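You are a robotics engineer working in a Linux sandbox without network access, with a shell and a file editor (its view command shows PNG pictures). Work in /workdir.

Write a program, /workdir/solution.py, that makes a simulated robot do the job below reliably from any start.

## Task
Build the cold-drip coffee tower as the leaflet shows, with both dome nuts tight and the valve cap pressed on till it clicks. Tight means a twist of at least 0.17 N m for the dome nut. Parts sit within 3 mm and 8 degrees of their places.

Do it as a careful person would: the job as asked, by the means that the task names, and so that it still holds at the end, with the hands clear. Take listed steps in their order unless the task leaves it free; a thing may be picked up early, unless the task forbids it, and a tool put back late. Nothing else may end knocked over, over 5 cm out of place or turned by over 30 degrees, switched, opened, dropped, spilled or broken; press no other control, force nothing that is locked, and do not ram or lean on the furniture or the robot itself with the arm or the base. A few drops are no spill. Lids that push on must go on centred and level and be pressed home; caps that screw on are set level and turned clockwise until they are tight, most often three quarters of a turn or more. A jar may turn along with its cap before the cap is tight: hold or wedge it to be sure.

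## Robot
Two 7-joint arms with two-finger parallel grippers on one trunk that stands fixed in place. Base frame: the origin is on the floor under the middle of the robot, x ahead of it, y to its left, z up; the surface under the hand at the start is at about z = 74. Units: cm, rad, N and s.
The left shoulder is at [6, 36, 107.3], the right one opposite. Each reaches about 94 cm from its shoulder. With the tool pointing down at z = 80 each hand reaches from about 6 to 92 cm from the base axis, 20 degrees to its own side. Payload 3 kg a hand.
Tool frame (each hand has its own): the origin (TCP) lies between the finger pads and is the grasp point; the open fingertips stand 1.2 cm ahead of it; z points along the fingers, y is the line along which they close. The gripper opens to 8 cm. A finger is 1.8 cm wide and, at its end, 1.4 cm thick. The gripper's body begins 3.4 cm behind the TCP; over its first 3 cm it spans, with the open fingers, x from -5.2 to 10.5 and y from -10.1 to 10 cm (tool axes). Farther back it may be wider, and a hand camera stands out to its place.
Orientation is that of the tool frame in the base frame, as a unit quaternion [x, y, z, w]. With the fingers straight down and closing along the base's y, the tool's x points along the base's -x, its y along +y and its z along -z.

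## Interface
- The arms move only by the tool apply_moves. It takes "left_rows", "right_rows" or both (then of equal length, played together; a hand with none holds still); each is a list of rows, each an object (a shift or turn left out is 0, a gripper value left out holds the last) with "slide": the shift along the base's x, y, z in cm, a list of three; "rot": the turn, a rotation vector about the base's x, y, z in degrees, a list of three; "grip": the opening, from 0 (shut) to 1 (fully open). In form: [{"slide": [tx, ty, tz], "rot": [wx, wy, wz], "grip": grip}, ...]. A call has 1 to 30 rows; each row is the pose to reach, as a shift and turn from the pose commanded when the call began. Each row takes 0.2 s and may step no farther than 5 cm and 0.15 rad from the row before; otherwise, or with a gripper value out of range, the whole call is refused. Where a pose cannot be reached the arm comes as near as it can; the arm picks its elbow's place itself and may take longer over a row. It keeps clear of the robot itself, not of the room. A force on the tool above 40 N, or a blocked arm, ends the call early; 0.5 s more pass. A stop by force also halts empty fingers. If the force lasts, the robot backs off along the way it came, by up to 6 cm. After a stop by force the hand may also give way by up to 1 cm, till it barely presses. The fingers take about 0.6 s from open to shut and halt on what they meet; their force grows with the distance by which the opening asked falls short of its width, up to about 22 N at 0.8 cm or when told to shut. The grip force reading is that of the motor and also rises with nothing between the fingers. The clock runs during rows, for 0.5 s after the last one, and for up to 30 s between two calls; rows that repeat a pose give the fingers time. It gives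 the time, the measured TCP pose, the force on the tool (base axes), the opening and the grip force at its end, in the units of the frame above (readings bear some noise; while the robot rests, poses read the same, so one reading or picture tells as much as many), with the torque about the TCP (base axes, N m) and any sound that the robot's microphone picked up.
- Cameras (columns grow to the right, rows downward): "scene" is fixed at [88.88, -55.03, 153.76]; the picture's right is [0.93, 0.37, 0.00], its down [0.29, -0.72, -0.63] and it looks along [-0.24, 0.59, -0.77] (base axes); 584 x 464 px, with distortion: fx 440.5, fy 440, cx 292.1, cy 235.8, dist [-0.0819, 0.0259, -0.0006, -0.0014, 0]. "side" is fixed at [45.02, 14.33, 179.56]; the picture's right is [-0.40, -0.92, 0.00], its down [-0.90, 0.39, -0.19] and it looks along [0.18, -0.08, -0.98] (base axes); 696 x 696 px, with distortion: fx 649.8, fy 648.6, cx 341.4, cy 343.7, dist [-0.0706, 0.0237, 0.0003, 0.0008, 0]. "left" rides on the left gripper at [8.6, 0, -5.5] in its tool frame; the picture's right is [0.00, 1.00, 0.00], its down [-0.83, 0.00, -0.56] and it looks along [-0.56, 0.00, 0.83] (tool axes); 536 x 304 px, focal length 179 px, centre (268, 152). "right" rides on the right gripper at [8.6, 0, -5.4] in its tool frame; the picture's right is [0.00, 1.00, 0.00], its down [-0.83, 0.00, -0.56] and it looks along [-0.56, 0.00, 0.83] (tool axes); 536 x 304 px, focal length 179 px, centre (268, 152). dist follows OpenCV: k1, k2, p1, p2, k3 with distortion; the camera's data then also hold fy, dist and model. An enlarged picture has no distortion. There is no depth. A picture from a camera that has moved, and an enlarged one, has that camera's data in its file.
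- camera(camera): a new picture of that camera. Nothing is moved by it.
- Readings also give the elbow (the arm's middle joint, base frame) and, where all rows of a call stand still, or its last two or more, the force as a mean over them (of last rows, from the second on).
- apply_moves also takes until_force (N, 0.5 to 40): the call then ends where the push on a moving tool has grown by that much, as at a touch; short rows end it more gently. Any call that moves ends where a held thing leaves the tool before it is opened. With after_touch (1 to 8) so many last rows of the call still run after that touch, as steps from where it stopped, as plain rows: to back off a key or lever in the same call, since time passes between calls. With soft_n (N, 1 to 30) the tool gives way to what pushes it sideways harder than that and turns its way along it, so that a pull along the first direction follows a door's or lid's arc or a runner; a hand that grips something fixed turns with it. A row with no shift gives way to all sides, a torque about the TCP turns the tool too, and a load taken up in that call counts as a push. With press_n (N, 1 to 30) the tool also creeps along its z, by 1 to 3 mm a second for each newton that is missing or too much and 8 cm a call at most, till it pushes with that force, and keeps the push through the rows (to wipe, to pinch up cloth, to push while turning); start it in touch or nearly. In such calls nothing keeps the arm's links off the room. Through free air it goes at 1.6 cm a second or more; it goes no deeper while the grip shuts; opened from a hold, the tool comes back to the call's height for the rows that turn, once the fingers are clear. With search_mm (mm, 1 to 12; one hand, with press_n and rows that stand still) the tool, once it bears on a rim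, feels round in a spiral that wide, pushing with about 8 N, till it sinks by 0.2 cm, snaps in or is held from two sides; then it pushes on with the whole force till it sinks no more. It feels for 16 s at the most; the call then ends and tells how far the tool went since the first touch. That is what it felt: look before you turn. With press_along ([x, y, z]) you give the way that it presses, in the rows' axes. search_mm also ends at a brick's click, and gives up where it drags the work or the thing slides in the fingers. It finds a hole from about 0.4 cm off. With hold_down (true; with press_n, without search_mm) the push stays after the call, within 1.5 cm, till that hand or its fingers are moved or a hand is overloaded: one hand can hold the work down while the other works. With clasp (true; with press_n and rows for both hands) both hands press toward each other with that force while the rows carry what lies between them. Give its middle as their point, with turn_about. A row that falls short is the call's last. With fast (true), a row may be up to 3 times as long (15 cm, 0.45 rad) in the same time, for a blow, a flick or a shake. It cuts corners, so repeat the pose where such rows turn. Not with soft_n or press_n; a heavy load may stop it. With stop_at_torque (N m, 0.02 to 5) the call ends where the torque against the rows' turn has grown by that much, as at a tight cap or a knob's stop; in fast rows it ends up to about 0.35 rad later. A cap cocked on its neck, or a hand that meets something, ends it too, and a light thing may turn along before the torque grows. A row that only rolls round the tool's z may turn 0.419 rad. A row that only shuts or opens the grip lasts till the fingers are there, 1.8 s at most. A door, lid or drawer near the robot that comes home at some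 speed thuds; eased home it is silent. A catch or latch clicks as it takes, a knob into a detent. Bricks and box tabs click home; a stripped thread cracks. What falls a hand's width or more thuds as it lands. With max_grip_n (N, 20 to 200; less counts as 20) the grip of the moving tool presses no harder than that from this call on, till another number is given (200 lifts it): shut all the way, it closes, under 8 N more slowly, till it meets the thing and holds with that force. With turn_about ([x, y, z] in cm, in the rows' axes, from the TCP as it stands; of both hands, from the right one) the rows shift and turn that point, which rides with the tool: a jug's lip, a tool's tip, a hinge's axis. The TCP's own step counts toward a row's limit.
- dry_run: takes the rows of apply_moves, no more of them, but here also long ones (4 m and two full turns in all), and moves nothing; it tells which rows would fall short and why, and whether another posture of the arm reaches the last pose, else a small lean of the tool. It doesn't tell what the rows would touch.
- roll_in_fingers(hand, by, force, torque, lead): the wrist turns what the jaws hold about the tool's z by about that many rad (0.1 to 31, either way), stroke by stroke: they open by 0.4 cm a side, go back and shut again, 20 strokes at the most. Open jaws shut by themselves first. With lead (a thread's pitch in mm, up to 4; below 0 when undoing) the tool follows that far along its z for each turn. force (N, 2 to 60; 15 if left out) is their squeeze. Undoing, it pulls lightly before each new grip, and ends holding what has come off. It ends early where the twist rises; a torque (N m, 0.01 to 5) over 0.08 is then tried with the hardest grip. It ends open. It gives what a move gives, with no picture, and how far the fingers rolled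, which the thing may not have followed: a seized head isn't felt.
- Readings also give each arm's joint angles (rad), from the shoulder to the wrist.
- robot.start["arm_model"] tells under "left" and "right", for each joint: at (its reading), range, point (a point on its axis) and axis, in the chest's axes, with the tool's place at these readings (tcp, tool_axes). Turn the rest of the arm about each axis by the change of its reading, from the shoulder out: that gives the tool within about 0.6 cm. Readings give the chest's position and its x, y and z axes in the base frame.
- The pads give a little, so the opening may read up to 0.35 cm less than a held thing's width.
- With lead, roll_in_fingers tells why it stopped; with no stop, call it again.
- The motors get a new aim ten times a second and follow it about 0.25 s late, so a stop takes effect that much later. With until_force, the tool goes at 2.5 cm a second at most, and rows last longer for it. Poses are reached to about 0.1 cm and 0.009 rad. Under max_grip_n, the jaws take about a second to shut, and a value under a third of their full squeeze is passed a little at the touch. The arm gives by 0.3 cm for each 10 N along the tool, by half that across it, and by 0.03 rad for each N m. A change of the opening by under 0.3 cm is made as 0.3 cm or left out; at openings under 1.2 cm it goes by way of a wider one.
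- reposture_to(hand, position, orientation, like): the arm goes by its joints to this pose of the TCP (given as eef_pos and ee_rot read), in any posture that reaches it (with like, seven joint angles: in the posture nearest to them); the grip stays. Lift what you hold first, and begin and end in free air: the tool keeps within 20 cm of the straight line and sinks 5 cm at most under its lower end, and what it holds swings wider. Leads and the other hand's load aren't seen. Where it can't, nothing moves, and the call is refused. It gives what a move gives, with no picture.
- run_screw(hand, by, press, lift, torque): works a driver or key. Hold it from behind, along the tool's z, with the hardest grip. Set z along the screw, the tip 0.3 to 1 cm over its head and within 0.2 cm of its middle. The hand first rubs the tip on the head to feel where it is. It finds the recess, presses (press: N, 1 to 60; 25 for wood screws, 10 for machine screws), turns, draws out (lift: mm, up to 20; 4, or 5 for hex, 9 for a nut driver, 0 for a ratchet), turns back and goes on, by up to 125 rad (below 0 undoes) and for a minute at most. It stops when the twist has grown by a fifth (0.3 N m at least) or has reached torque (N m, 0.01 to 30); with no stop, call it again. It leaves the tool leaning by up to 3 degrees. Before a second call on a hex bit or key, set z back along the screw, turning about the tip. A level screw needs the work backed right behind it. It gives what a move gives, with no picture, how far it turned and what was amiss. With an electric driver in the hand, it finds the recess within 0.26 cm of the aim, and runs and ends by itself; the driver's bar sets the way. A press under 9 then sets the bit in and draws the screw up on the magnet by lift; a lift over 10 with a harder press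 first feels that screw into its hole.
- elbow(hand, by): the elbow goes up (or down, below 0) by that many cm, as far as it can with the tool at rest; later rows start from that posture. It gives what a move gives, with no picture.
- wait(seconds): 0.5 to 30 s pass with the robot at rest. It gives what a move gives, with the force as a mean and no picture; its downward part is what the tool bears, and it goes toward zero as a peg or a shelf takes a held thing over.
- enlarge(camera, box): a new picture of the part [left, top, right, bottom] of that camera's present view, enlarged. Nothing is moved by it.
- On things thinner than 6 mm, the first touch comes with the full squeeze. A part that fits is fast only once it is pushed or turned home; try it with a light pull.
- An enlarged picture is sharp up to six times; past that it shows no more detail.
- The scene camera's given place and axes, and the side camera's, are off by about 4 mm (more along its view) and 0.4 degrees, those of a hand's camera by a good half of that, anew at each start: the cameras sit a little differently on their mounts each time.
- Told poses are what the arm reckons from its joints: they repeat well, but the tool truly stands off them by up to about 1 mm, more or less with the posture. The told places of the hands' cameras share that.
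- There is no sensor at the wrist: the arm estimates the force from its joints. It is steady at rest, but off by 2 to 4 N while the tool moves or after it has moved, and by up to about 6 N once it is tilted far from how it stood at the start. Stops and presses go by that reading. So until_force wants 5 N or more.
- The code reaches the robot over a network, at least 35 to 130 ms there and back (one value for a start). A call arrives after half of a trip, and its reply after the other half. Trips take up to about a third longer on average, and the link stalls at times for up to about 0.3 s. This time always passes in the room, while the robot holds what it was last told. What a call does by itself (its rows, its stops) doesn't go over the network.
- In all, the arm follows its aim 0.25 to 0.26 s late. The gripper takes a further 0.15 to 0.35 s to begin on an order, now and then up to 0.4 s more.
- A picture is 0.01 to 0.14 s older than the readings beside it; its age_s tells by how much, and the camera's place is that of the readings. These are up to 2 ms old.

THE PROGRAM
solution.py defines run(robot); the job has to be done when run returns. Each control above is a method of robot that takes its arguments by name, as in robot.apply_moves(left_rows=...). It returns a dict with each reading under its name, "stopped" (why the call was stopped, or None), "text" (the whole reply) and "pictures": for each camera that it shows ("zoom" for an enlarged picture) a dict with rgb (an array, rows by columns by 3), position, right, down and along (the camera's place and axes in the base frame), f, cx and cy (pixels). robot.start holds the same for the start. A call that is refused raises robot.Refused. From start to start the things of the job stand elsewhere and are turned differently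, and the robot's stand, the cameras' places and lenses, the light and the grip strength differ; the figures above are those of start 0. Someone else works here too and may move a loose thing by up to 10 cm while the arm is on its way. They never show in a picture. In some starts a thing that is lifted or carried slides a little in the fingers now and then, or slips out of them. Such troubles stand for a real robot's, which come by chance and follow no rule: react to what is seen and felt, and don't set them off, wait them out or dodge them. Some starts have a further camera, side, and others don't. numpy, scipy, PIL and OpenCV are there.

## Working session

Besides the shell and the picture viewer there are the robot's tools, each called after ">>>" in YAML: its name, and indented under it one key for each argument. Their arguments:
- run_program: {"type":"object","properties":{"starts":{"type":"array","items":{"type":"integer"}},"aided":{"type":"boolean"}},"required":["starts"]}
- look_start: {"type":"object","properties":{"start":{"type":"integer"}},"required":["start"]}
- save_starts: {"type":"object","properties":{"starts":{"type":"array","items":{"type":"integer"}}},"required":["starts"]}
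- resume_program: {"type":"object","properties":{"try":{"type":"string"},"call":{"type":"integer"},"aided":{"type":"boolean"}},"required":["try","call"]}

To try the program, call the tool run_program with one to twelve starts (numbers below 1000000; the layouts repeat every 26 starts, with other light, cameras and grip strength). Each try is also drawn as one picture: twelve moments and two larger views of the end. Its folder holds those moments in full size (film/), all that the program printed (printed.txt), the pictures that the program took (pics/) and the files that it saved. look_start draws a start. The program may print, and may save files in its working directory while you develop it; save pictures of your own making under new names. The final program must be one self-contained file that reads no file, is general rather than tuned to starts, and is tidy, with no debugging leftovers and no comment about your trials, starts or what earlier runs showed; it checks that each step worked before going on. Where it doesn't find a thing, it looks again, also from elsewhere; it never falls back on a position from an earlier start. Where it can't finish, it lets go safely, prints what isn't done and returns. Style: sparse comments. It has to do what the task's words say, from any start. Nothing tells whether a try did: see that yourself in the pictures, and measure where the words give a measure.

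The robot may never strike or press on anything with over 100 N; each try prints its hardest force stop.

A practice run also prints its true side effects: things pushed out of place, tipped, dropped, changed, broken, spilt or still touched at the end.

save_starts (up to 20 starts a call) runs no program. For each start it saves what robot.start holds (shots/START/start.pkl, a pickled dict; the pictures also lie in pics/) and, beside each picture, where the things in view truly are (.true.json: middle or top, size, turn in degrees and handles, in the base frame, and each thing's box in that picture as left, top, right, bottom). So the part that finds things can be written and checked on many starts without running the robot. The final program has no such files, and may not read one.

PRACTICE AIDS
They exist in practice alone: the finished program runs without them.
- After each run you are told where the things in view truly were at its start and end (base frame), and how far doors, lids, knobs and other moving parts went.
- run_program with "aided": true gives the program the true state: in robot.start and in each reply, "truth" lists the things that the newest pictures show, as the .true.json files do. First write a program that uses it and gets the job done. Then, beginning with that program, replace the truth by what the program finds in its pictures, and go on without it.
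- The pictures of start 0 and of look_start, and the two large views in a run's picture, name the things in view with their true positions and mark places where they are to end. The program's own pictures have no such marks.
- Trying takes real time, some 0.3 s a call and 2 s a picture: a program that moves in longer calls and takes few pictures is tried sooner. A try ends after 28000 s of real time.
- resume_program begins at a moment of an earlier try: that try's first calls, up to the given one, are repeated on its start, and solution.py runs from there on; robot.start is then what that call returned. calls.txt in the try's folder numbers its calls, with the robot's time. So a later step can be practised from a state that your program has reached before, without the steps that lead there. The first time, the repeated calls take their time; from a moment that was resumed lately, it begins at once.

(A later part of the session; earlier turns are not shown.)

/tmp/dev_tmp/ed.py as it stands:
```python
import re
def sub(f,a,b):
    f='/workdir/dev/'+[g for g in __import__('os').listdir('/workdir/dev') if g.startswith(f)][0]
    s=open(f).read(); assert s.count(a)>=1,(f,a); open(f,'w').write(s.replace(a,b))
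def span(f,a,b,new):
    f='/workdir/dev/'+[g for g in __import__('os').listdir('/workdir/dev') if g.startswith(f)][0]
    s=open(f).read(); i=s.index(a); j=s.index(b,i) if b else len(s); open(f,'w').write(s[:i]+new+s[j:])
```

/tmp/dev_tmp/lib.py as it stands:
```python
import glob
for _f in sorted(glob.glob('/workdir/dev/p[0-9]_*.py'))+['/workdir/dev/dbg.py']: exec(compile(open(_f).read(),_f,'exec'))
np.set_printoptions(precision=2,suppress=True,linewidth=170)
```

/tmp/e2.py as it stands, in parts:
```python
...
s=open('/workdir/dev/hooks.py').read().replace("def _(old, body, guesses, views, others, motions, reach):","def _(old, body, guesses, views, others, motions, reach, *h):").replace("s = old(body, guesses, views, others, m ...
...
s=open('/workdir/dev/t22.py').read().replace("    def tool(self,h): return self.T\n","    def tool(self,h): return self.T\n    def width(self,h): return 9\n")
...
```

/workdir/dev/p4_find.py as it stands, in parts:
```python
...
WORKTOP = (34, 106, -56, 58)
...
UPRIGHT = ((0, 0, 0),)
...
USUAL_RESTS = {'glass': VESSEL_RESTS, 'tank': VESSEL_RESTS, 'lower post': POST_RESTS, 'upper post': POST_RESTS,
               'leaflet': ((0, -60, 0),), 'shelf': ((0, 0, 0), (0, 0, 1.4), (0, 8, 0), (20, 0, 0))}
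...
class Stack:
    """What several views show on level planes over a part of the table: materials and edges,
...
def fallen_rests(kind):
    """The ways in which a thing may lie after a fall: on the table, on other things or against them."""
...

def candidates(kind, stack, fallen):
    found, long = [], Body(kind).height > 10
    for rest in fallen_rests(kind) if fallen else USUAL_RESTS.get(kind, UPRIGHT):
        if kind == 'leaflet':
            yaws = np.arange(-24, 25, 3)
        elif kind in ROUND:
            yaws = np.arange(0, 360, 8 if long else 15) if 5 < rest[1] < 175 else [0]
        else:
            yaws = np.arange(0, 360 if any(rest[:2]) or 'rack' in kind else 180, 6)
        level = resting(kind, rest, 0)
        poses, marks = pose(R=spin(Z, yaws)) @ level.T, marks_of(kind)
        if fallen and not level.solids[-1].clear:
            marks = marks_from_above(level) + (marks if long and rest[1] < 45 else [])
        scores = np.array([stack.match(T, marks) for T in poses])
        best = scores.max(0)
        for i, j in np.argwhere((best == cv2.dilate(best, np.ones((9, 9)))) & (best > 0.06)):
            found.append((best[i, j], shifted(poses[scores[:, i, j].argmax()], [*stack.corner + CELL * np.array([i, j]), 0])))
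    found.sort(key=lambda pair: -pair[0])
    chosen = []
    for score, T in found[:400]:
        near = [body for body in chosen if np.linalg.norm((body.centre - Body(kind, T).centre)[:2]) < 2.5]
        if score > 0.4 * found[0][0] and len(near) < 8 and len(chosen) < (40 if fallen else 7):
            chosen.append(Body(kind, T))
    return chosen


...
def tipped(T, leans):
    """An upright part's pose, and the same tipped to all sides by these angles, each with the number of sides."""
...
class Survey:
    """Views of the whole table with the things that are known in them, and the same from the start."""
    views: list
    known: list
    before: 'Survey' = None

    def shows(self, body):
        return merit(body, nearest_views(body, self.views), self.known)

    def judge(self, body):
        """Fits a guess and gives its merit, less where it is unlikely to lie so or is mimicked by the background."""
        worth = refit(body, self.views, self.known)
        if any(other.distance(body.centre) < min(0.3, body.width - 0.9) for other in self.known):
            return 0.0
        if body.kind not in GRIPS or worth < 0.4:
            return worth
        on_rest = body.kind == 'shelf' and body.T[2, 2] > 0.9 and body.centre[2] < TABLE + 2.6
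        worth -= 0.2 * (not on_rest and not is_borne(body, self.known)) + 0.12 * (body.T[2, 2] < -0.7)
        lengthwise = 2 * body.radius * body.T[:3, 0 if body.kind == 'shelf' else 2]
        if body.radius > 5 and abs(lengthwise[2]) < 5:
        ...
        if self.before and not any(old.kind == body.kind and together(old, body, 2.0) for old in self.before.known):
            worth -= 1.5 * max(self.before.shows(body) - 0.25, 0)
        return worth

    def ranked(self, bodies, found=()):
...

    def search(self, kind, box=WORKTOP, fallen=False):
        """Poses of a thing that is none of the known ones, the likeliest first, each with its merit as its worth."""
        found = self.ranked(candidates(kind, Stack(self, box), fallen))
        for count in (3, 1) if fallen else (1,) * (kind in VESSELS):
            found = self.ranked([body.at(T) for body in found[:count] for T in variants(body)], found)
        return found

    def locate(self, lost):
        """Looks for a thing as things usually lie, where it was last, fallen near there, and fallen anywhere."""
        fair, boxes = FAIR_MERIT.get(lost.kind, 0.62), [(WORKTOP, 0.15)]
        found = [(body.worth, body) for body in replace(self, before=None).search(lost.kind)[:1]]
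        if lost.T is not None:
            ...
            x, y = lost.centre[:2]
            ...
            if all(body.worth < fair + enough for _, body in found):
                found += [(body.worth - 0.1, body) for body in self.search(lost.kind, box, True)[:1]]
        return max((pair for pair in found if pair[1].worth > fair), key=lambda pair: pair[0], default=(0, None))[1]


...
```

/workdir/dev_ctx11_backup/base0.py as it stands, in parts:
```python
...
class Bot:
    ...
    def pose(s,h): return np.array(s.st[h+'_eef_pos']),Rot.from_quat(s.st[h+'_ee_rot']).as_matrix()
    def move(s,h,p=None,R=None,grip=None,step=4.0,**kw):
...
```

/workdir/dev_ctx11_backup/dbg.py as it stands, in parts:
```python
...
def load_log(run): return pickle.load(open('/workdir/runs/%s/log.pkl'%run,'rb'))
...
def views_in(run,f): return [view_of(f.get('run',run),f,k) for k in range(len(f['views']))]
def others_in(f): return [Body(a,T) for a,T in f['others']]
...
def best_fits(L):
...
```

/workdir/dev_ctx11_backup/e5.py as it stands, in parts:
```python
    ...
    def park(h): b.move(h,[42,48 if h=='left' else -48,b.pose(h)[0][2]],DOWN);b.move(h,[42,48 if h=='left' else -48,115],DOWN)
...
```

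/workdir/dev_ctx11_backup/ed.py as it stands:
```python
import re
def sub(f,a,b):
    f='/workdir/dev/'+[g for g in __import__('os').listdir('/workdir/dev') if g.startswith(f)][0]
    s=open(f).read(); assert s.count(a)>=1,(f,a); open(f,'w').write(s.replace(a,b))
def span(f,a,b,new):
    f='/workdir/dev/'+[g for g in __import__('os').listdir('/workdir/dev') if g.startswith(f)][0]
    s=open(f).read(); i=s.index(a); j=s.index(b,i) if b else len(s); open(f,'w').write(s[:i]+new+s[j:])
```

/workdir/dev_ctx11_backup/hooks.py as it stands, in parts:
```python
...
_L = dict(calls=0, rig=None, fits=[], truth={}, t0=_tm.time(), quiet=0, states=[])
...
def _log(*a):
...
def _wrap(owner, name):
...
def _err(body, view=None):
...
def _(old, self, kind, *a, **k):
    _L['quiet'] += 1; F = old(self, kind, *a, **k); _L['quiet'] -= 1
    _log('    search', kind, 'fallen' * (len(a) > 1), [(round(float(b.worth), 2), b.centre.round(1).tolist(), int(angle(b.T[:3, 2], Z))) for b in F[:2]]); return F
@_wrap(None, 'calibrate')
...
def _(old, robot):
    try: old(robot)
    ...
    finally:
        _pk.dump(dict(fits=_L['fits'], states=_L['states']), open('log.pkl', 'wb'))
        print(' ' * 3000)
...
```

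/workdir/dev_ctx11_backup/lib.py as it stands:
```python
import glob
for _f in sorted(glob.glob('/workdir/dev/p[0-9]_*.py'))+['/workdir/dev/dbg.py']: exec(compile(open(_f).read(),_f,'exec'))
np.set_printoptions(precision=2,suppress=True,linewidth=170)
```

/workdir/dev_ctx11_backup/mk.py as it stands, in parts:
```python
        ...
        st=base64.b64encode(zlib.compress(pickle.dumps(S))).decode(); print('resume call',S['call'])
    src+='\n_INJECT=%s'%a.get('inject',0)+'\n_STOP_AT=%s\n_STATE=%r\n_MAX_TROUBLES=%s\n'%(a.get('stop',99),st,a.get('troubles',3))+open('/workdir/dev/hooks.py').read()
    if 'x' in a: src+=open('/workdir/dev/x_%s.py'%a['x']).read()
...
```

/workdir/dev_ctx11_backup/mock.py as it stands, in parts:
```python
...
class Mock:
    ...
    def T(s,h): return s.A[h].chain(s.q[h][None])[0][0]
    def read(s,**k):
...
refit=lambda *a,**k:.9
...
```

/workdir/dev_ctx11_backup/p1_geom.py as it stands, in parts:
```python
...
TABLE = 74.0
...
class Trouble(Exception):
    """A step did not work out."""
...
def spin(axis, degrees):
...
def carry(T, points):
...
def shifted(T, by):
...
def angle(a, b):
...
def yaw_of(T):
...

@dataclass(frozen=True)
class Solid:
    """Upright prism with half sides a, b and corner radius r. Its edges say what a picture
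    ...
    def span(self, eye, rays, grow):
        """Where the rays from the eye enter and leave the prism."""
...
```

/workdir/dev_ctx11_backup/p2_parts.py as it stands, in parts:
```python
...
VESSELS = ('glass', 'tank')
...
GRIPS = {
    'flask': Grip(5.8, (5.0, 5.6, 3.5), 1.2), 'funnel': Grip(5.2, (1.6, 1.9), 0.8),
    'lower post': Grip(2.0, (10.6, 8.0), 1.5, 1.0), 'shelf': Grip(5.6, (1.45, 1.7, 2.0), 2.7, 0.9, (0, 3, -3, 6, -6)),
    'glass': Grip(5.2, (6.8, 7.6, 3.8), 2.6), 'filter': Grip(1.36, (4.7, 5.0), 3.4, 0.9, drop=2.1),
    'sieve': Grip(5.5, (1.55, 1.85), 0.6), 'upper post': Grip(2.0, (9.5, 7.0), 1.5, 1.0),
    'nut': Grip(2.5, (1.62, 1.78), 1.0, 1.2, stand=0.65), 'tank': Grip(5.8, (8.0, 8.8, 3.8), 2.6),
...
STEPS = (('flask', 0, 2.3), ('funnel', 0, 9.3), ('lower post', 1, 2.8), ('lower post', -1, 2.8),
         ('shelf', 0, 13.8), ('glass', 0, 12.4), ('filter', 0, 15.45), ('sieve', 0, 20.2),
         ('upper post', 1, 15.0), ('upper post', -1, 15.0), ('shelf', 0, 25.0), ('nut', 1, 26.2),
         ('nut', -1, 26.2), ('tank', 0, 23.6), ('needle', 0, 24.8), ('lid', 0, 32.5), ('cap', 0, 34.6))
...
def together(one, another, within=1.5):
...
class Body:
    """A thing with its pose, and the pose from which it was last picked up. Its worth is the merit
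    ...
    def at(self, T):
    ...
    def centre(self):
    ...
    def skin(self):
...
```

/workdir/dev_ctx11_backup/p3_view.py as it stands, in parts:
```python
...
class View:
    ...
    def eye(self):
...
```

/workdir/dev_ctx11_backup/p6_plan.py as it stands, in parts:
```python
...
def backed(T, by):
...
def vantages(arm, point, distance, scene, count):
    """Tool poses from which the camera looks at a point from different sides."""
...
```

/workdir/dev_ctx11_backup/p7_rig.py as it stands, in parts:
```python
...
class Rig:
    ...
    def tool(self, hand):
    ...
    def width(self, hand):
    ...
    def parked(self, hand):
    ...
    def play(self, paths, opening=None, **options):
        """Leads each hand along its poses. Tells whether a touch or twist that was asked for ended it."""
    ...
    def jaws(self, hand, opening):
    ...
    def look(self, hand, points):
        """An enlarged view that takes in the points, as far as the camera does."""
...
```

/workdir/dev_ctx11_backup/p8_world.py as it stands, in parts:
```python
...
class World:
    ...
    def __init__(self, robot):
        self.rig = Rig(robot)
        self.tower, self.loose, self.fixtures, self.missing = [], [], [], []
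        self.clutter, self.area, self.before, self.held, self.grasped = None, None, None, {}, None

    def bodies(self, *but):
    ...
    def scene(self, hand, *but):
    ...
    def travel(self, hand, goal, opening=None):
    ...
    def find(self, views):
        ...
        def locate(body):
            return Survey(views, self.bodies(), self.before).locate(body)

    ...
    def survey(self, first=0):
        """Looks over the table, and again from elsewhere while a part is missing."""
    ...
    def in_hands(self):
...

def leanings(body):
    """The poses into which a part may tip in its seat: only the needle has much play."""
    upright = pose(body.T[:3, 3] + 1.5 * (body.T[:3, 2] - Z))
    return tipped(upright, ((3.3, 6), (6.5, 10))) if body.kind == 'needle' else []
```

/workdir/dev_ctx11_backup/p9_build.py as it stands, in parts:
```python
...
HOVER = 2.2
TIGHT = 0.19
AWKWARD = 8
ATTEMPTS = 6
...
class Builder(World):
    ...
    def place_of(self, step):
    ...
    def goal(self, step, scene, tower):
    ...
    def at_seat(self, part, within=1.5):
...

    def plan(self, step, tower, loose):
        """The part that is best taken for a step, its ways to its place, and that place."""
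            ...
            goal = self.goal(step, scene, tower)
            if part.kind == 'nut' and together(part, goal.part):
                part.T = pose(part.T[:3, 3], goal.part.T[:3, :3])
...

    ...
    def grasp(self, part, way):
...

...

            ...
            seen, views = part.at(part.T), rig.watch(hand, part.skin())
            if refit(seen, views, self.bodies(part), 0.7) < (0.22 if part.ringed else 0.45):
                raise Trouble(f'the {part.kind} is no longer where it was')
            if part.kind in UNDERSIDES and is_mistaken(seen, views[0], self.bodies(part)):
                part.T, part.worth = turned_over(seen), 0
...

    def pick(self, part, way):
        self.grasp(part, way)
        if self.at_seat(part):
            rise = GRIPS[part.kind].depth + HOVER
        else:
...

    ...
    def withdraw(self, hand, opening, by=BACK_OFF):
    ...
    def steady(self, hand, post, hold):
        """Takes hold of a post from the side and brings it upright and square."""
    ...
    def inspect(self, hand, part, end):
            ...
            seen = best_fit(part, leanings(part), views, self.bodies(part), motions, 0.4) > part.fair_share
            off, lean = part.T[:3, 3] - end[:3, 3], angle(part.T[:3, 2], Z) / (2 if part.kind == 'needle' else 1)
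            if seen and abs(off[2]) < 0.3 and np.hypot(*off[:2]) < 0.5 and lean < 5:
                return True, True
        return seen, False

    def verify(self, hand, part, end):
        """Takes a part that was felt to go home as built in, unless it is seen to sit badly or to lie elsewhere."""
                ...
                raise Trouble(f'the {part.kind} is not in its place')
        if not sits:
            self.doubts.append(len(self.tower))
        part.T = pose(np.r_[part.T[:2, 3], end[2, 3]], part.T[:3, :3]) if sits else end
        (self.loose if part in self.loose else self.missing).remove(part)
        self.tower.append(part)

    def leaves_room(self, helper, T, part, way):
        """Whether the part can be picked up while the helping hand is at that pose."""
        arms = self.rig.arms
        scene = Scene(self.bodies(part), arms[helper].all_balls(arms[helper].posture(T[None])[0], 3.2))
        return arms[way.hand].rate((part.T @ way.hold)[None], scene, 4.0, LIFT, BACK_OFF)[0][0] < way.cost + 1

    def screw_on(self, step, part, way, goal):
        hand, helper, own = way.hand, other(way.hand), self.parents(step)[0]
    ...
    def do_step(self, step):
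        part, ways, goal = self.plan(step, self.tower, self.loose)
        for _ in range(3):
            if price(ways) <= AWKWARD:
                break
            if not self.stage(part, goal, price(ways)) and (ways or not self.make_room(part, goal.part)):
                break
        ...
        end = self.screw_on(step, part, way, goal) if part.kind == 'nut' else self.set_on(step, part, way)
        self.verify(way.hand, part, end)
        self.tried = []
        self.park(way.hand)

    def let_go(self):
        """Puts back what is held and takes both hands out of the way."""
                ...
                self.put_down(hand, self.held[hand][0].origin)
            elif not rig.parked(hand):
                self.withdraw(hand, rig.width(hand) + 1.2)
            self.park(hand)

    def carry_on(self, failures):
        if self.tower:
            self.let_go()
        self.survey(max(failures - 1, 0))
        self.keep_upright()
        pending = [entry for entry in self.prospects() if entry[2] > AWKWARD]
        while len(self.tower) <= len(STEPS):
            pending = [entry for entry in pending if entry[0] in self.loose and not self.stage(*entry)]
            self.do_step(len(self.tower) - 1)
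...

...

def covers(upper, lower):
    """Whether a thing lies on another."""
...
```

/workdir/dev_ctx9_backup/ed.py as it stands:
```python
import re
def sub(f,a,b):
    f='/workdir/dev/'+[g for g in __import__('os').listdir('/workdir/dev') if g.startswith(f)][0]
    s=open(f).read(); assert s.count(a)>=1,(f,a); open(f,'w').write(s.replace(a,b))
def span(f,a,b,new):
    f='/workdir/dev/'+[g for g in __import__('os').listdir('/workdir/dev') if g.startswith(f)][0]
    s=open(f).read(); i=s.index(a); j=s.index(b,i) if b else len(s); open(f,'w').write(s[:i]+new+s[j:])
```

```bash
cd /workdir; python3 - <<'E'
exec(open('/workdir/dev/ed.py').read())
# searching at a raised floor, phantoms, 'before' in the first search
sub('p4','''def candidates(kind, stack, fallen):
    found, long = [], Body(kind).height > 10
    for rest in fallen_rests(kind) if fallen else USUAL_RESTS.get(kind, UPRIGHT):
''','''def candidates(kind, stack, rests, fallen):
    found, long = [], Body(kind).height > 10
    for rest in rests:
''')
sub('p4','''    def search(self, kind, box=WORKTOP, fallen=False):
        """Poses of a thing that is none of the known ones, the likeliest first, each with its merit as its worth."""
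        found = self.ranked(candidates(kind, Stack(self, box), fallen))
        for count in (3, 1) if fallen else (1,) * (kind in VESSELS):
''','''    def search(self, kind, box=WORKTOP, fallen=()):
        """Poses of a thing that is none of the known ones, the likeliest first, each with its merit as its worth."""
        stack = Stack(self if fallen else replace(self, before=None), box)
        found = self.ranked(candidates(kind, stack, fallen or USUAL_RESTS.get(kind, UPRIGHT), bool(fallen)))
        for count in (3, 1) if fallen else (1,) * (kind in VESSELS):
''')
sub('p4','replace(self, before=None).search(lost.kind)[:1]','self.search(lost.kind)[:1]')
sub('p4','self.search(lost.kind, box, True)[:1]','self.search(lost.kind, box, fallen_rests(lost.kind))[:1]')
sub('p4','''    """Views of the whole table with the things that are known in them, and the same from the start."""
    views: list
    known: list
    before: 'Survey' = None
''','''    """Views of the whole table with the things that are known in them, the same from the start,
    and the things that a close look has shown not to be where they seemed."""
    views: list
    known: list
    before: 'Survey' = None
    phantoms: list = ()
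''')
sub('p4','''            worth -= 1.5 * max(self.before.shows(body) - 0.25, 0)
        return worth
''','''            worth -= 1.5 * max(self.before.shows(body) - 0.25, 0)
        return worth - 0.15 * sum(old.kind == body.kind and together(old, body, 3.0) for old in self.phantoms)
''')
sub('p8','''        self.tower, self.loose, self.fixtures, self.missing = [], [], [], []
        self.clutter''','''        self.tower, self.loose, self.fixtures, self.missing, self.phantoms = [], [], [], [], []
        self.clutter''')
sub('p8','Survey(views, self.bodies(), self.before).locate(body)','Survey(views, self.bodies(), self.before, self.phantoms).locate(body)')
sub('p9','''< (0.22 if part.ringed else 0.45):
                raise''','''< (0.22 if part.ringed else 0.45):
                self.phantoms.append(part.at(part.T))
                raise''')
# seat search
sub('p9','''            off, lean = part.T[:3, 3] - end[:3, 3], angle(part.T[:3, 2], Z) / (2 if part.kind == 'needle' else 1)
            if seen and abs(off[2]) < 0.3 and np.hypot(*off[:2]) < 0.5 and lean < 5:
''','''            if seen and is_home(part, end):
''')
sub('p9','''    def leaves_room(self''','''    def search_tower(self, part):
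        """Looks from close by whether a part that was lost near its place has come to rest on the tower."""
        place, rig, views = self.place_of(len(self.tower) - 1), self.rig, []
        hand, others = 'left' if place.T[1, 3] > 0 else 'right', self.bodies(part)
        points = np.vstack([body.skin() for body in [place] + self.tower])
        (self.loose if part in self.loose else self.missing).remove(part)
        self.missing.append(part)
        self.fixtures.append(place.at(shifted(place.T, GRIPS[part.kind].depth / 2 * Z)))
        try:
            for vantage in vantages(rig.arms[hand], place.centre, 22, self.scene(hand), 3):
                self.travel(hand, vantage)
                views.append(rig.look(hand, points[points[:, 2] > place.T[2, 3] - 1.5]))
            self.park(hand)
        finally:
            self.fixtures.pop()
        found = [place.at(T) for T in lodgings(place)]
        for number, body in enumerate(found):
            body.worth = refit(body, views, others, 0.6) - 0.08 * (number > 0)
        if part.radius < 2:
            x, y, floor = *self.tower[0].T[:2, 3], place.T[2, 3] - TABLE - 0.5 * (part.kind == 'cap')
            rests = [(0, pitch, floor) for pitch in (0, 60, 90, 120, 180)]
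            found += Survey(views, others).search(part.kind, (x - 9, x + 9, y - 9, y + 9), rests)
        best = max(found, key=lambda body: body.worth)
        if best.worth > 0.55:
            part.T, part.worth = best.T, 0
            self.loose.append(self.missing.pop())

    def leaves_room(self''')
sub('p9','''        part, ways, goal = self.plan(step, self.tower, self.loose)
        for _ in range(3):
''','''        part, ways, goal = self.plan(step, self.tower, self.loose)
        if self.has_settled(part):
            return self.build_in(part, self.place_of(step).T, True)
        for _ in range(3):
''')
sub('p9','''        if not sits:
            self.doubts.append(len(self.tower))
''','''        self.build_in(part, end, sits)

    def build_in(self, part, end, sits):
        if not sits:
            self.doubts.append(len(self.tower))
''')
sub('p9','''        self.tower.append(part)

    def search_tower''','''        self.tower.append(part)
        self.tried = []

    def has_settled(self, part):
        """Whether a part has dropped into its seat by itself and needs nothing more."""
        place = self.place_of(len(self.tower) - 1)
        return together(part, place) if part.kind == 'filter' else is_home(part, place.T) and not GRIPS[part.kind].stand

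    def search_tower''')
sub('p9','''        self.verify(way.hand, part, end)
        self.tried = []
''','''        self.verify(way.hand, part, end)
''')
sub('p9','''            elif not rig.parked(hand):
                self.withdraw(hand, rig.width(hand) + 1.2)
''','''            elif not rig.parked(hand):
                with suppress(Trouble):
                    self.withdraw(hand, rig.width(hand) + 1.2)
''')
sub('p9','''            self.let_go()
        self.survey(max''','''            self.let_go()
            place = self.place_of(len(self.tower) - 1)
            for part in self.missing + [part for part in self.loose if part.worth == np.inf]:
                if part.kind == place.kind and part.T is not None and np.hypot(*(part.centre - place.centre)[:2]) < 8:
                    self.search_tower(part)
        self.survey(max''')
sub('p9','''def covers(upper''','''def is_home(part, end):
    off, lean = part.T[:3, 3] - end[:3, 3], angle(part.T[:3, 2], Z) / (2 if part.kind == 'needle' else 1)
    return abs(off[2]) < 0.3 and np.hypot(*off[:2]) < 0.5 and lean < 5


def lodgings(place):
    """The poses in which a part may come to rest when it drops onto its seat, the right one first."""
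    if place.kind == 'needle':
        ways = [spin(Z, way) for way in range(0, 360, 20)]
        return leanings(place) + [pose(carry(place.T, R @ (tip, 0, 1.7)), R @ spin(Y, lean))
                                  for R in ways for tip, lean in ((1.2, 9), (0, 19), (-1.2, 28), (-2.5, 35))]
    rises = np.arange(0.7, GRIPS[place.kind].depth + 0.5, 0.7)
    return [place.T] + [shifted(T, rise * Z) for rise in rises for T in tipped(place.T, ((9, 6), (20, 8)))]


def covers(upper''')
sub('hooks',"'fallen' * (len(a) > 1)","'fallen' * (len(a) > 1)")
E
grep -n "search(\|candidates(" dev/*.py | grep -v "^dev/p4" | cut -c1-150 | head -20; cat dev/mock.py | head -50
```

```text
dev/p9_build.py:478:            found += Survey(views, others).search(part.kind, (x - 9, x + 9, y - 9, y + 9), rests)
dev/st.py:6:        m=re.search(r'^\[(\d+).*refit ([a-z ]+) v(\d) merit (\S+) share (\S+) moved \[(.*?)\] ?(ERR \[(.*?)\] tilt (\S+)/(\d+))?',l)
dev/t11.py:20:        U=search(kind,V,K); F=search(kind,V,K,box,True); B=sorted([(m+.12,b) for m,b in U]+F,key=lambda p:-p[0])
dev/t17.py:12:    x,y=b.centre[:2]+(5,-4); C=candidates(kind,Stack(S,(x-18,x+18,y-18,y+18)),True); print('  cands',[(k,round(float(np.linalg.norm(o.ce
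dev/t17.py:13:    C=candidates(kind,Stack(Survey(V,K),(x-18,x+18,y-18,y+18)),True); print('  plain',[(k,round(float(np.linalg.norm(o.centre-b.centre))
dev/t4.py:5:        F=[(b.worth,b) for b in Survey(V,known).search(kind)]
"""kinematic mock: whole executive without vision"""
exec(open('/workdir/dev/lib.py').read())
import traceback
VERB='-v' in sys.argv
class Mock:
    class Refused(Exception): pass
    def __init__(s,D):
        s.start=dict(D['start']); s.A={h:Arm(s.start,h) for h in HANDS}; s.q={h:np.array(s.start[h+'_joint angles']) for h in HANDS}; s.w={h:8. for h in HANDS}; s.clock=0; s.b=None; s.notes=[]; s.turned=0; s.shut=dict(left=0,right=0)
        s.start.update(s.read())
    def T(s,h): return s.A[h].chain(s.q[h][None])[0][0]
    def read(s,**k):
        r=dict(stopped=None,clock=s.clock,text='')
        for h in HANDS:
            T=s.T(h); r.update({h+'_eef_pos':T[:3,3].tolist(),h+'_ee_rot':Rotation.from_matrix(T[:3,:3]).as_quat().tolist(),h+'_joint angles':s.q[h].tolist(),h+'_gripper_width':s.w[h],h+'_finger_force':20*s.shut[h],h+'_torque':[0,0,(.3 if h==s.turner else -.3) if s.turned>2100 and s.w[s.turner]<3 else 0] if s.turned else [0,0,0]})
        r.update(k); return r
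    def camera(s,camera):
        T=s.T(camera); R=T[:3,:3]
        return dict(pictures={camera:dict(rgb=np.zeros((304,536,3)),position=carry(T,CAMERA_AT),right=R@Y,down=R@np.cross(CAMERA_AXIS,Y),along=R@CAMERA_AXIS,f=179.3,cx=268.,cy=152.)})
    def enlarge(s,camera,box): return dict(pictures=dict(zoom=dict(s.camera(camera)['pictures'][camera],rgb=np.zeros((4,4,3)))))
    def wait(s,seconds): s.clock+=seconds; return s.read()
    def reposture_to(s,hand,position,orientation,like): s.q[hand]=np.array(like); s.clock+=3; s.notes.append('R'); return s.read()
    def apply_moves(s,left_rows=None,right_rows=None,**o):
        for h,rows in(('left',left_rows),('right',right_rows)):
            if not rows: continue
            assert len(rows)<=30
            T0=last=s.T(h)
            for i,r in enumerate(rows):
                T=pose(T0[:3,3]+r.get('slide',0),Rotation.from_rotvec(r.get('rot',[0,0,0]),degrees=True).as_matrix()@T0[:3,:3]); d,w=difference(last,T); last=T
                assert np.linalg.norm(d)<=5 and np.linalg.norm(w)<=.15,(d,w)
                s.q[h]=s.A[h].follow(T[None],s.q[h][None],4)[0]
                if 'grip' in r:
                    s.w[h]=r['grip']*8; s.shut[h]=r['grip']==0
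                    if r['grip']==0: s.w[h]=s.expect(h)
                if 'stop_at_torque' in o:
                    s.turned+=np.degrees(np.linalg.norm(w)); s.turner=h
                    if s.turned>2340: return s.read(stopped='asked')
            e=np.linalg.norm(difference(s.T(h),T)[0])
            if e>.2: s.notes.append('short %.1f'%e)
            s.clock+=(.2*len(rows)+.6)/(2 if left_rows and right_rows else 1)
        return s.read(heard='snap')
    def expect(s,h):
        p=s.T(h)[:3,3]
        if s.turned and h==s.turner and p[2]>100: return 2.45
        b=min(s.b.loose+s.b.tower,key=lambda b:b.distance(p)); return GRIPS[b.kind].width-.05
fit=lambda *a,**k:.6
refit=lambda *a,**k:.9
Rig.panorama=lambda self,hand:View(self.enlarge(hand,[0,0,1,1]))
Rig.look=lambda self,hand,p:View(self.enlarge(hand,[0,0,1,1]))
calibrate=lambda b,v,o:(np.eye(4),.6)
_feel=Rig.feel
```

```bash
cd /workdir; python3 - <<'E'
exec(open('/workdir/dev/ed.py').read())
sub('p9','''        self.build_in(part, end, sits)

    def build_in(self, part, end, sits):
''','')
sub('p9','''        self.tower.append(part)
        self.tried = []
''','''        self.tower.append(part)
        self.tried = []
        self.park(hand)
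''')
sub('p9','''        self.verify(way.hand, part, end)
        self.park(way.hand)
''','''        self.verify(way.hand, part, end)
''')
sub('p9','return self.build_in(part, self.place_of(step).T, True)','return self.verify(self.near_hand(), part, self.place_of(step).T)')
sub('p9','''    def plan(self, step''','''    def near_hand(self):
        return 'left' if self.tower[0].T[1, 3] > 0 else 'right'

    def plan(self, step''')
span('p9','    def search_tower','    def leaves_room','''    def search_tower(self, part):
        """Looks from close by whether a part that was lost near its place has come to rest on the tower."""
        place, hand = self.place_of(len(self.tower) - 1), self.near_hand()
        points = np.vstack([body.skin() for body in [place] + self.tower])
        (self.loose if part in self.loose else self.missing).remove(part)
        self.missing.append(part)
        survey = Survey([], self.bodies(), phantoms=self.phantoms)
        self.fixtures.append(place.at(shifted(place.T, GRIPS[part.kind].depth / 2 * Z)))
        try:
            for vantage in vantages(self.rig.arms[hand], place.centre, 22, self.scene(hand), 3):
                self.travel(hand, vantage)
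                survey.views.append(self.rig.look(hand, points[points[:, 2] > place.T[2, 3] - 1.5]))
            self.park(hand)
        finally:
            self.fixtures.pop()
        best = survey.lodged(place)
        if best.worth > 0.55:
            part.T, part.worth = best.T, 0
            self.loose.append(self.missing.pop())

''')
span('p9','def lodgings','def covers','')
span('p8','\n\ndef leanings',None,'')
sub('p4','''@dataclass
class Survey:''','''def leanings(body):
    """The poses into which a part may tip in its seat: only the needle has much play."""
    upright = pose(body.T[:3, 3] + 1.5 * (body.T[:3, 2] - Z))
    return tipped(upright, ((3.3, 6), (6.5, 10))) if body.kind == 'needle' else []


def lodgings(place):
    """The poses other than the right one in which a part may come to rest when it drops onto its seat."""
    if place.kind == 'needle':
        return [pose(carry(place.T, R @ (tip, 0, 1.7)), R @ spin(Y, lean)) for R in spin(Z, np.arange(0, 360, 20))
                for tip, lean in ((1.2, 9), (0, 19), (-1.2, 28), (-2.5, 35))]
    rises = np.arange(0.7, GRIPS[place.kind].depth + 0.5, 0.7)
    return [shifted(T, rise * Z) for rise in rises for T in tipped(place.T, ((9, 6), (20, 8)))]


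@dataclass
class Survey:''')
sub('p4','''    def judge(self''','''    def distrust(self, body):
        return 0.15 * sum(old.kind == body.kind and together(old, body, 3.0) for old in self.phantoms)

    def judge(self''')
sub('p4','return worth - 0.15 * sum(old.kind == body.kind and together(old, body, 3.0) for old in self.phantoms)','return worth - self.distrust(body)')
sub('p4','''    def locate(self, lost):''','''    def lodged(self, place):
        """The likeliest pose of a part that has dropped onto its place: in the seat, askew, or lying beside it."""
        right, askew = ([place.at(T) for T in poses] for poses in ([place.T] + leanings(place), lodgings(place)))
        for body in right + askew:
            body.worth = refit(body, self.views, self.known, 0.6) - 0.08 * (body in askew) - self.distrust(body)
        if place.radius < 2:
            (x, y), floor = self.known[0].centre[:2], place.T[2, 3] - TABLE - 0.5 * (place.kind == 'cap')
            rests = [(0, pitch, floor) for pitch in (0, 60, 90, 120, 180)]
            askew += self.search(place.kind, (x - 9, x + 9, y - 9, y + 9), rests)
        return max(right + askew, key=lambda body: body.worth)

    def locate(self, lost):''')
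sub('p9',"if part.kind == 'nut' and together(part, goal.part):","if part.kind == 'nut' and together(part, goal.part, ON_STUD):")
sub('p9','''        if self.at_seat(part):
            self.steady(helper''','''        if self.at_seat(part, ON_STUD):
            self.steady(helper''')
sub('p9','TIGHT = 0.19\n','ON_STUD = 1.25\nTIGHT = 0.19\n')
sub('p9','''        if self.at_seat(part):
            rise = GRIPS''','''        if self.at_seat(part, 4.5):
            rise = GRIPS''')
sub('hooks',"_pk.dump(dict(fits=_L['fits'], states=_L['states'])","_pk.dump(dict(fits=_L['fits'], states=_L['states'], towers=_L.get('towers', []))")
open('/workdir/dev/hooks.py','a').write('''@_wrap(Survey, 'lodged')
def _(old, self, place):
    _L['quiet'] += 1; b = old(self, place); _L['quiet'] -= 1
    _L.setdefault('towers', []).append(dict(no=_L['calls'], views=[(v.no, v.mount, [s.args for s in v.screens], v.hand) for v in self.views], others=[(o.kind, o.T) for o in self.known], kind=place.kind, place=place.T, after=b.T, worth=b.worth, empty=_L.get('empty'), truth=self.views[0].truth if self.views else None))
    _log('  LODGED', place.kind, 'EMPTY' if _L.get('empty') else '', 'worth %.2f' % b.worth, b.T[:3, 3] - place.T[:3, 3], 'tilt %d' % angle(b.T[:3, 2], Z), len(self.views), _err(b, self.views[0]) if self.views else '')
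    if _L.get('empty'): b.worth = 0
    return b
''')
open('/workdir/dev/x_seat.py','w').write('''
_S = {}
def _plan(self):
    if 'dice' not in _S:
        d = _S['dice'] = np.random.default_rng(int(self.tower[0].T[0, 3] * 1e5)); order = d.permutation(17).tolist()
        _S['at'] = {k: int(d.choice([1, 2, 2, 3])) for k in order[:7]}; _S['empty'] = set(order[7:12]); _log('SLIPS', sorted(_S['at'].items()))
def _drop(self, hand):
    rig, part = self.rig, self.held[hand][0]; c = self.in_hands()[0].centre
    rig.jaws(hand, GRIPS[part.kind].width + .7); _log('DROP', part.kind, part.origin[:3, 3], c)
    rig.move(hand, backed(rig.tool(hand), 2.5 if part.height < 5 else 5)); rig.jaws(hand, 0)
    raise Trouble('injected slip')
@_wrap(Builder, 'aim')
def _(old, self, hand, step, end):
    end = old(self, hand, step, end)
    if step in _S['at']:
        _S['at'][step] -= 1
        if _S['at'][step] == 0:
            del _S['at'][step]; _drop(self, hand)
    return end
@_wrap(Rig, 'feel')
def _(old, self, hand, T, force, step=.3):
    b = _L['b']; k = len(b.tower) - 1
    if _sys._getframe(2).f_code.co_name == 'insert' and _S['at'].get(k) == 1:
        del _S['at'][k]; _drop(b, hand)
    return old(self, hand, T, force, step)
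@_wrap(Builder, 'do_step')
def _(old, self, step):
    _plan(self)
    if step in _S['empty']:
        _S['empty'].remove(step); _L['empty'] = True; ghost = Body(STEPS[step][0], np.eye(4)); self.missing.append(ghost)
        try: self.search_tower(ghost)
        finally: self.missing.remove(ghost); _L['empty'] = False
    return old(self, step)
@_wrap(World, 'survey')
def _(old, self, *a):
    if self.area is None or any(p.kind in GRIPS for p in self.missing) or any(p.worth == np.inf for p in self.loose): old(self, *a)
''')
E
grep -n "def spin" -A6 dev/p1_geom.py; sed -n 50,80p dev/mock.py; tail -5 dev/p8_world.py
```

```text
31:def spin(axis, degrees):
32-    return Rotation.from_rotvec(np.multiply.outer(np.radians(degrees), axis)).as_matrix()
33-
34-
35-def pose(p=(0, 0, 0), R=np.eye(3)):
36-    T = np.zeros(np.broadcast_shapes(np.shape(p)[:-1], np.shape(R)[:-2]) + (4, 4))
37-    T[..., :3, :3], T[..., :3, 3], T[..., 3, 3] = R, p, 1
_feel=Rig.feel
def feel(self,hand,T,force,step=.3):
    k=sys._getframe(1).f_code.co_name
    return k=='insert' and force==8 and (_feel(self,hand,shifted(T,(self.robot.b.held[hand][0].kind!='filter')*.8*Z),force,step) or True) or _feel(self,hand,shifted(T,{'insert':0 if self.robot.b.held[hand][0].kind=='filter' else 0,'put_down':T[2,3]*0+sys._getframe(1).f_locals.get('deepest',0)}[k]*Z) if k in('insert','put_down') else T,force,step) or k=='put_down'
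Rig.feel=feel
def th(self,hand,views): self.held[hand][0].T=self.in_hands()[0].T
World.track_held=th
_pick=Builder.pick
def pick(self,part,way):
    self.rig.robot.turned=0
    if VERB or way.cost>7 or np.linalg.norm(way.end[:2,3]-self.tower[0].T[:2,3])>8 or part.kind=='nut': self.rig.robot.notes.append('%s %s%s'%(part.kind,describe(way,part),' STAGE' if np.linalg.norm(way.end[:2,3]-self.tower[0].T[:2,3])>8 else ''))
    _pick(self,part,way)
Builder.pick=pick
_ft=Builder.free_turn
def ft(self,*a):
    r=_ft(self,*a); self.rig.robot.notes.append('t%d'%r); return r
Builder.free_turn=ft
LAST=['']
def init(self,*a): LAST[0]=a[0]+' '+'>'.join(f.name for f in traceback.extract_stack()[-6:-1])
Trouble.__init__=init
class Stop(BaseException): pass
_co=Builder.carry_on
def carry_on(self,n):
    try: _co(self,n)
    except Trouble: raise Stop(LAST[0])
    except Exception: raise Stop(traceback.format_exc()[-500:])
_route=Arm.route; ROUTES=[]
def route(self,*a):
    ROUTES.append((self,)+a); pickle.dump(ROUTES,open('/workdir/v/routes%d.pkl'%s,'wb')); return _route(self,*a)
if '-r' in sys.argv or os.environ.get('ROUTES'): Arm.route=route
Builder.carry_on=carry_on
            if share > part.fair_share - 0.08:
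                break
        if share < 0.2:
            raise Trouble(f'the {part.kind} is not seen in the fingers')
        self.held[hand] = part, inverse(part.T) @ tool
```

```bash
cd /workdir; export OMP_NUM_THREADS=1 OPENBLAS_NUM_THREADS=1; python3 - <<'E'
exec(open('/workdir/dev/ed.py').read())
sub('p9',"        return together(part, place) if part.kind == 'filter' else is_home(part, place.T) and not GRIPS[part.kind].stand\n","""        if part.kind == 'filter':
            return together(part, place, 2.5)
        return is_home(part, place.T) and part.kind not in ('nut', 'cap')
""")
sub('mock',"refit=lambda *a,**k:.9\n","refit=lambda *a,**k:.9\nis_mistaken=lambda *a:False\n")
E
cat > dev/t28.py <<'E'
exec(open('/workdir/dev/lib.py').read())
run='033_start13'; L=load_log(run)
for f in [f for f in best_fits(L) if f['by']=='inspect']:
    V=views_in(run,f)[:1]; O=others_in(f); t=time.time(); p=Body(f['kind'],pose(f['before'][:3,3],spin(Z,yaw_of(f['before']))))
    b=Survey(V,O).lodged(p); print(f['kind'],'%.2f'%b.worth,b.T[:3,3]-p.T[:3,3],int(angle(b.T[:3,2],Z)),'%.1fs'%(time.time()-t))
E
(python3 dev/t8.py 3 > v/o1.txt 2>&1 & python3 dev/t28.py; wait); cut -c1-400 v/o1.txt
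```

```text
flask 1.07 [-0.03 -0.02  0.  ] 0 1.2s
funnel 1.08 [ 0.09 -0.08  0.  ] 0 0.4s
lower post 1.48 [-0.05  0.01  0.  ] 0 0.8s
lower post 1.40 [ 0.01 -0.05  0.  ] 0 0.8s
shelf 1.01 [0.01 0.03 0.02] 0 2.7s
glass 0.97 [ 0.05 -0.07 -0.04] 0 2.6s
filter 0.77 [ 0.42 -0.27  0.63] 4 1.9s
sieve 1.03 [0.17 0.09 0.34] 8 0.6s
upper post 1.14 [-0.05  0.04  0.  ] 0 1.0s
upper post 1.16 [ 0.   -0.03 -0.  ] 0 1.0s
shelf 1.14 [-0.04 -0.1   0.08] 0 3.0s
nut 1.27 [0.02 0.11 0.  ] 0 2.0s
nut 1.42 [ 0.03 -0.05  0.  ] 0 2.3s
tank 0.92 [-0.03  0.04  0.01] 0 3.3s
needle 1.14 [-0.12  0.02  0.16] 1 3.0s
lid 1.28 [-0.02 -0.07  0.  ] 0 2.6s
cap 1.24 [-0.03 -0.05  0.  ] 0 2.0s
3 tower 17 sim 1108 real 24 cap r c4.1 lean 10/10 STAGE | nut r c4.4 lean 10/9 | t115 | t50 | nut r c7.4 lean 10/9 | t170 | t80
```

```bash
cd /workdir; python3 - <<'E'
exec(open('/workdir/dev/ed.py').read())
sub('p4',"- 0.08 * (body in askew)","- 0.12 * (body in askew)")
E
python3 dev/mk.py x=seat troubles=16
```

```text
(no output)
```

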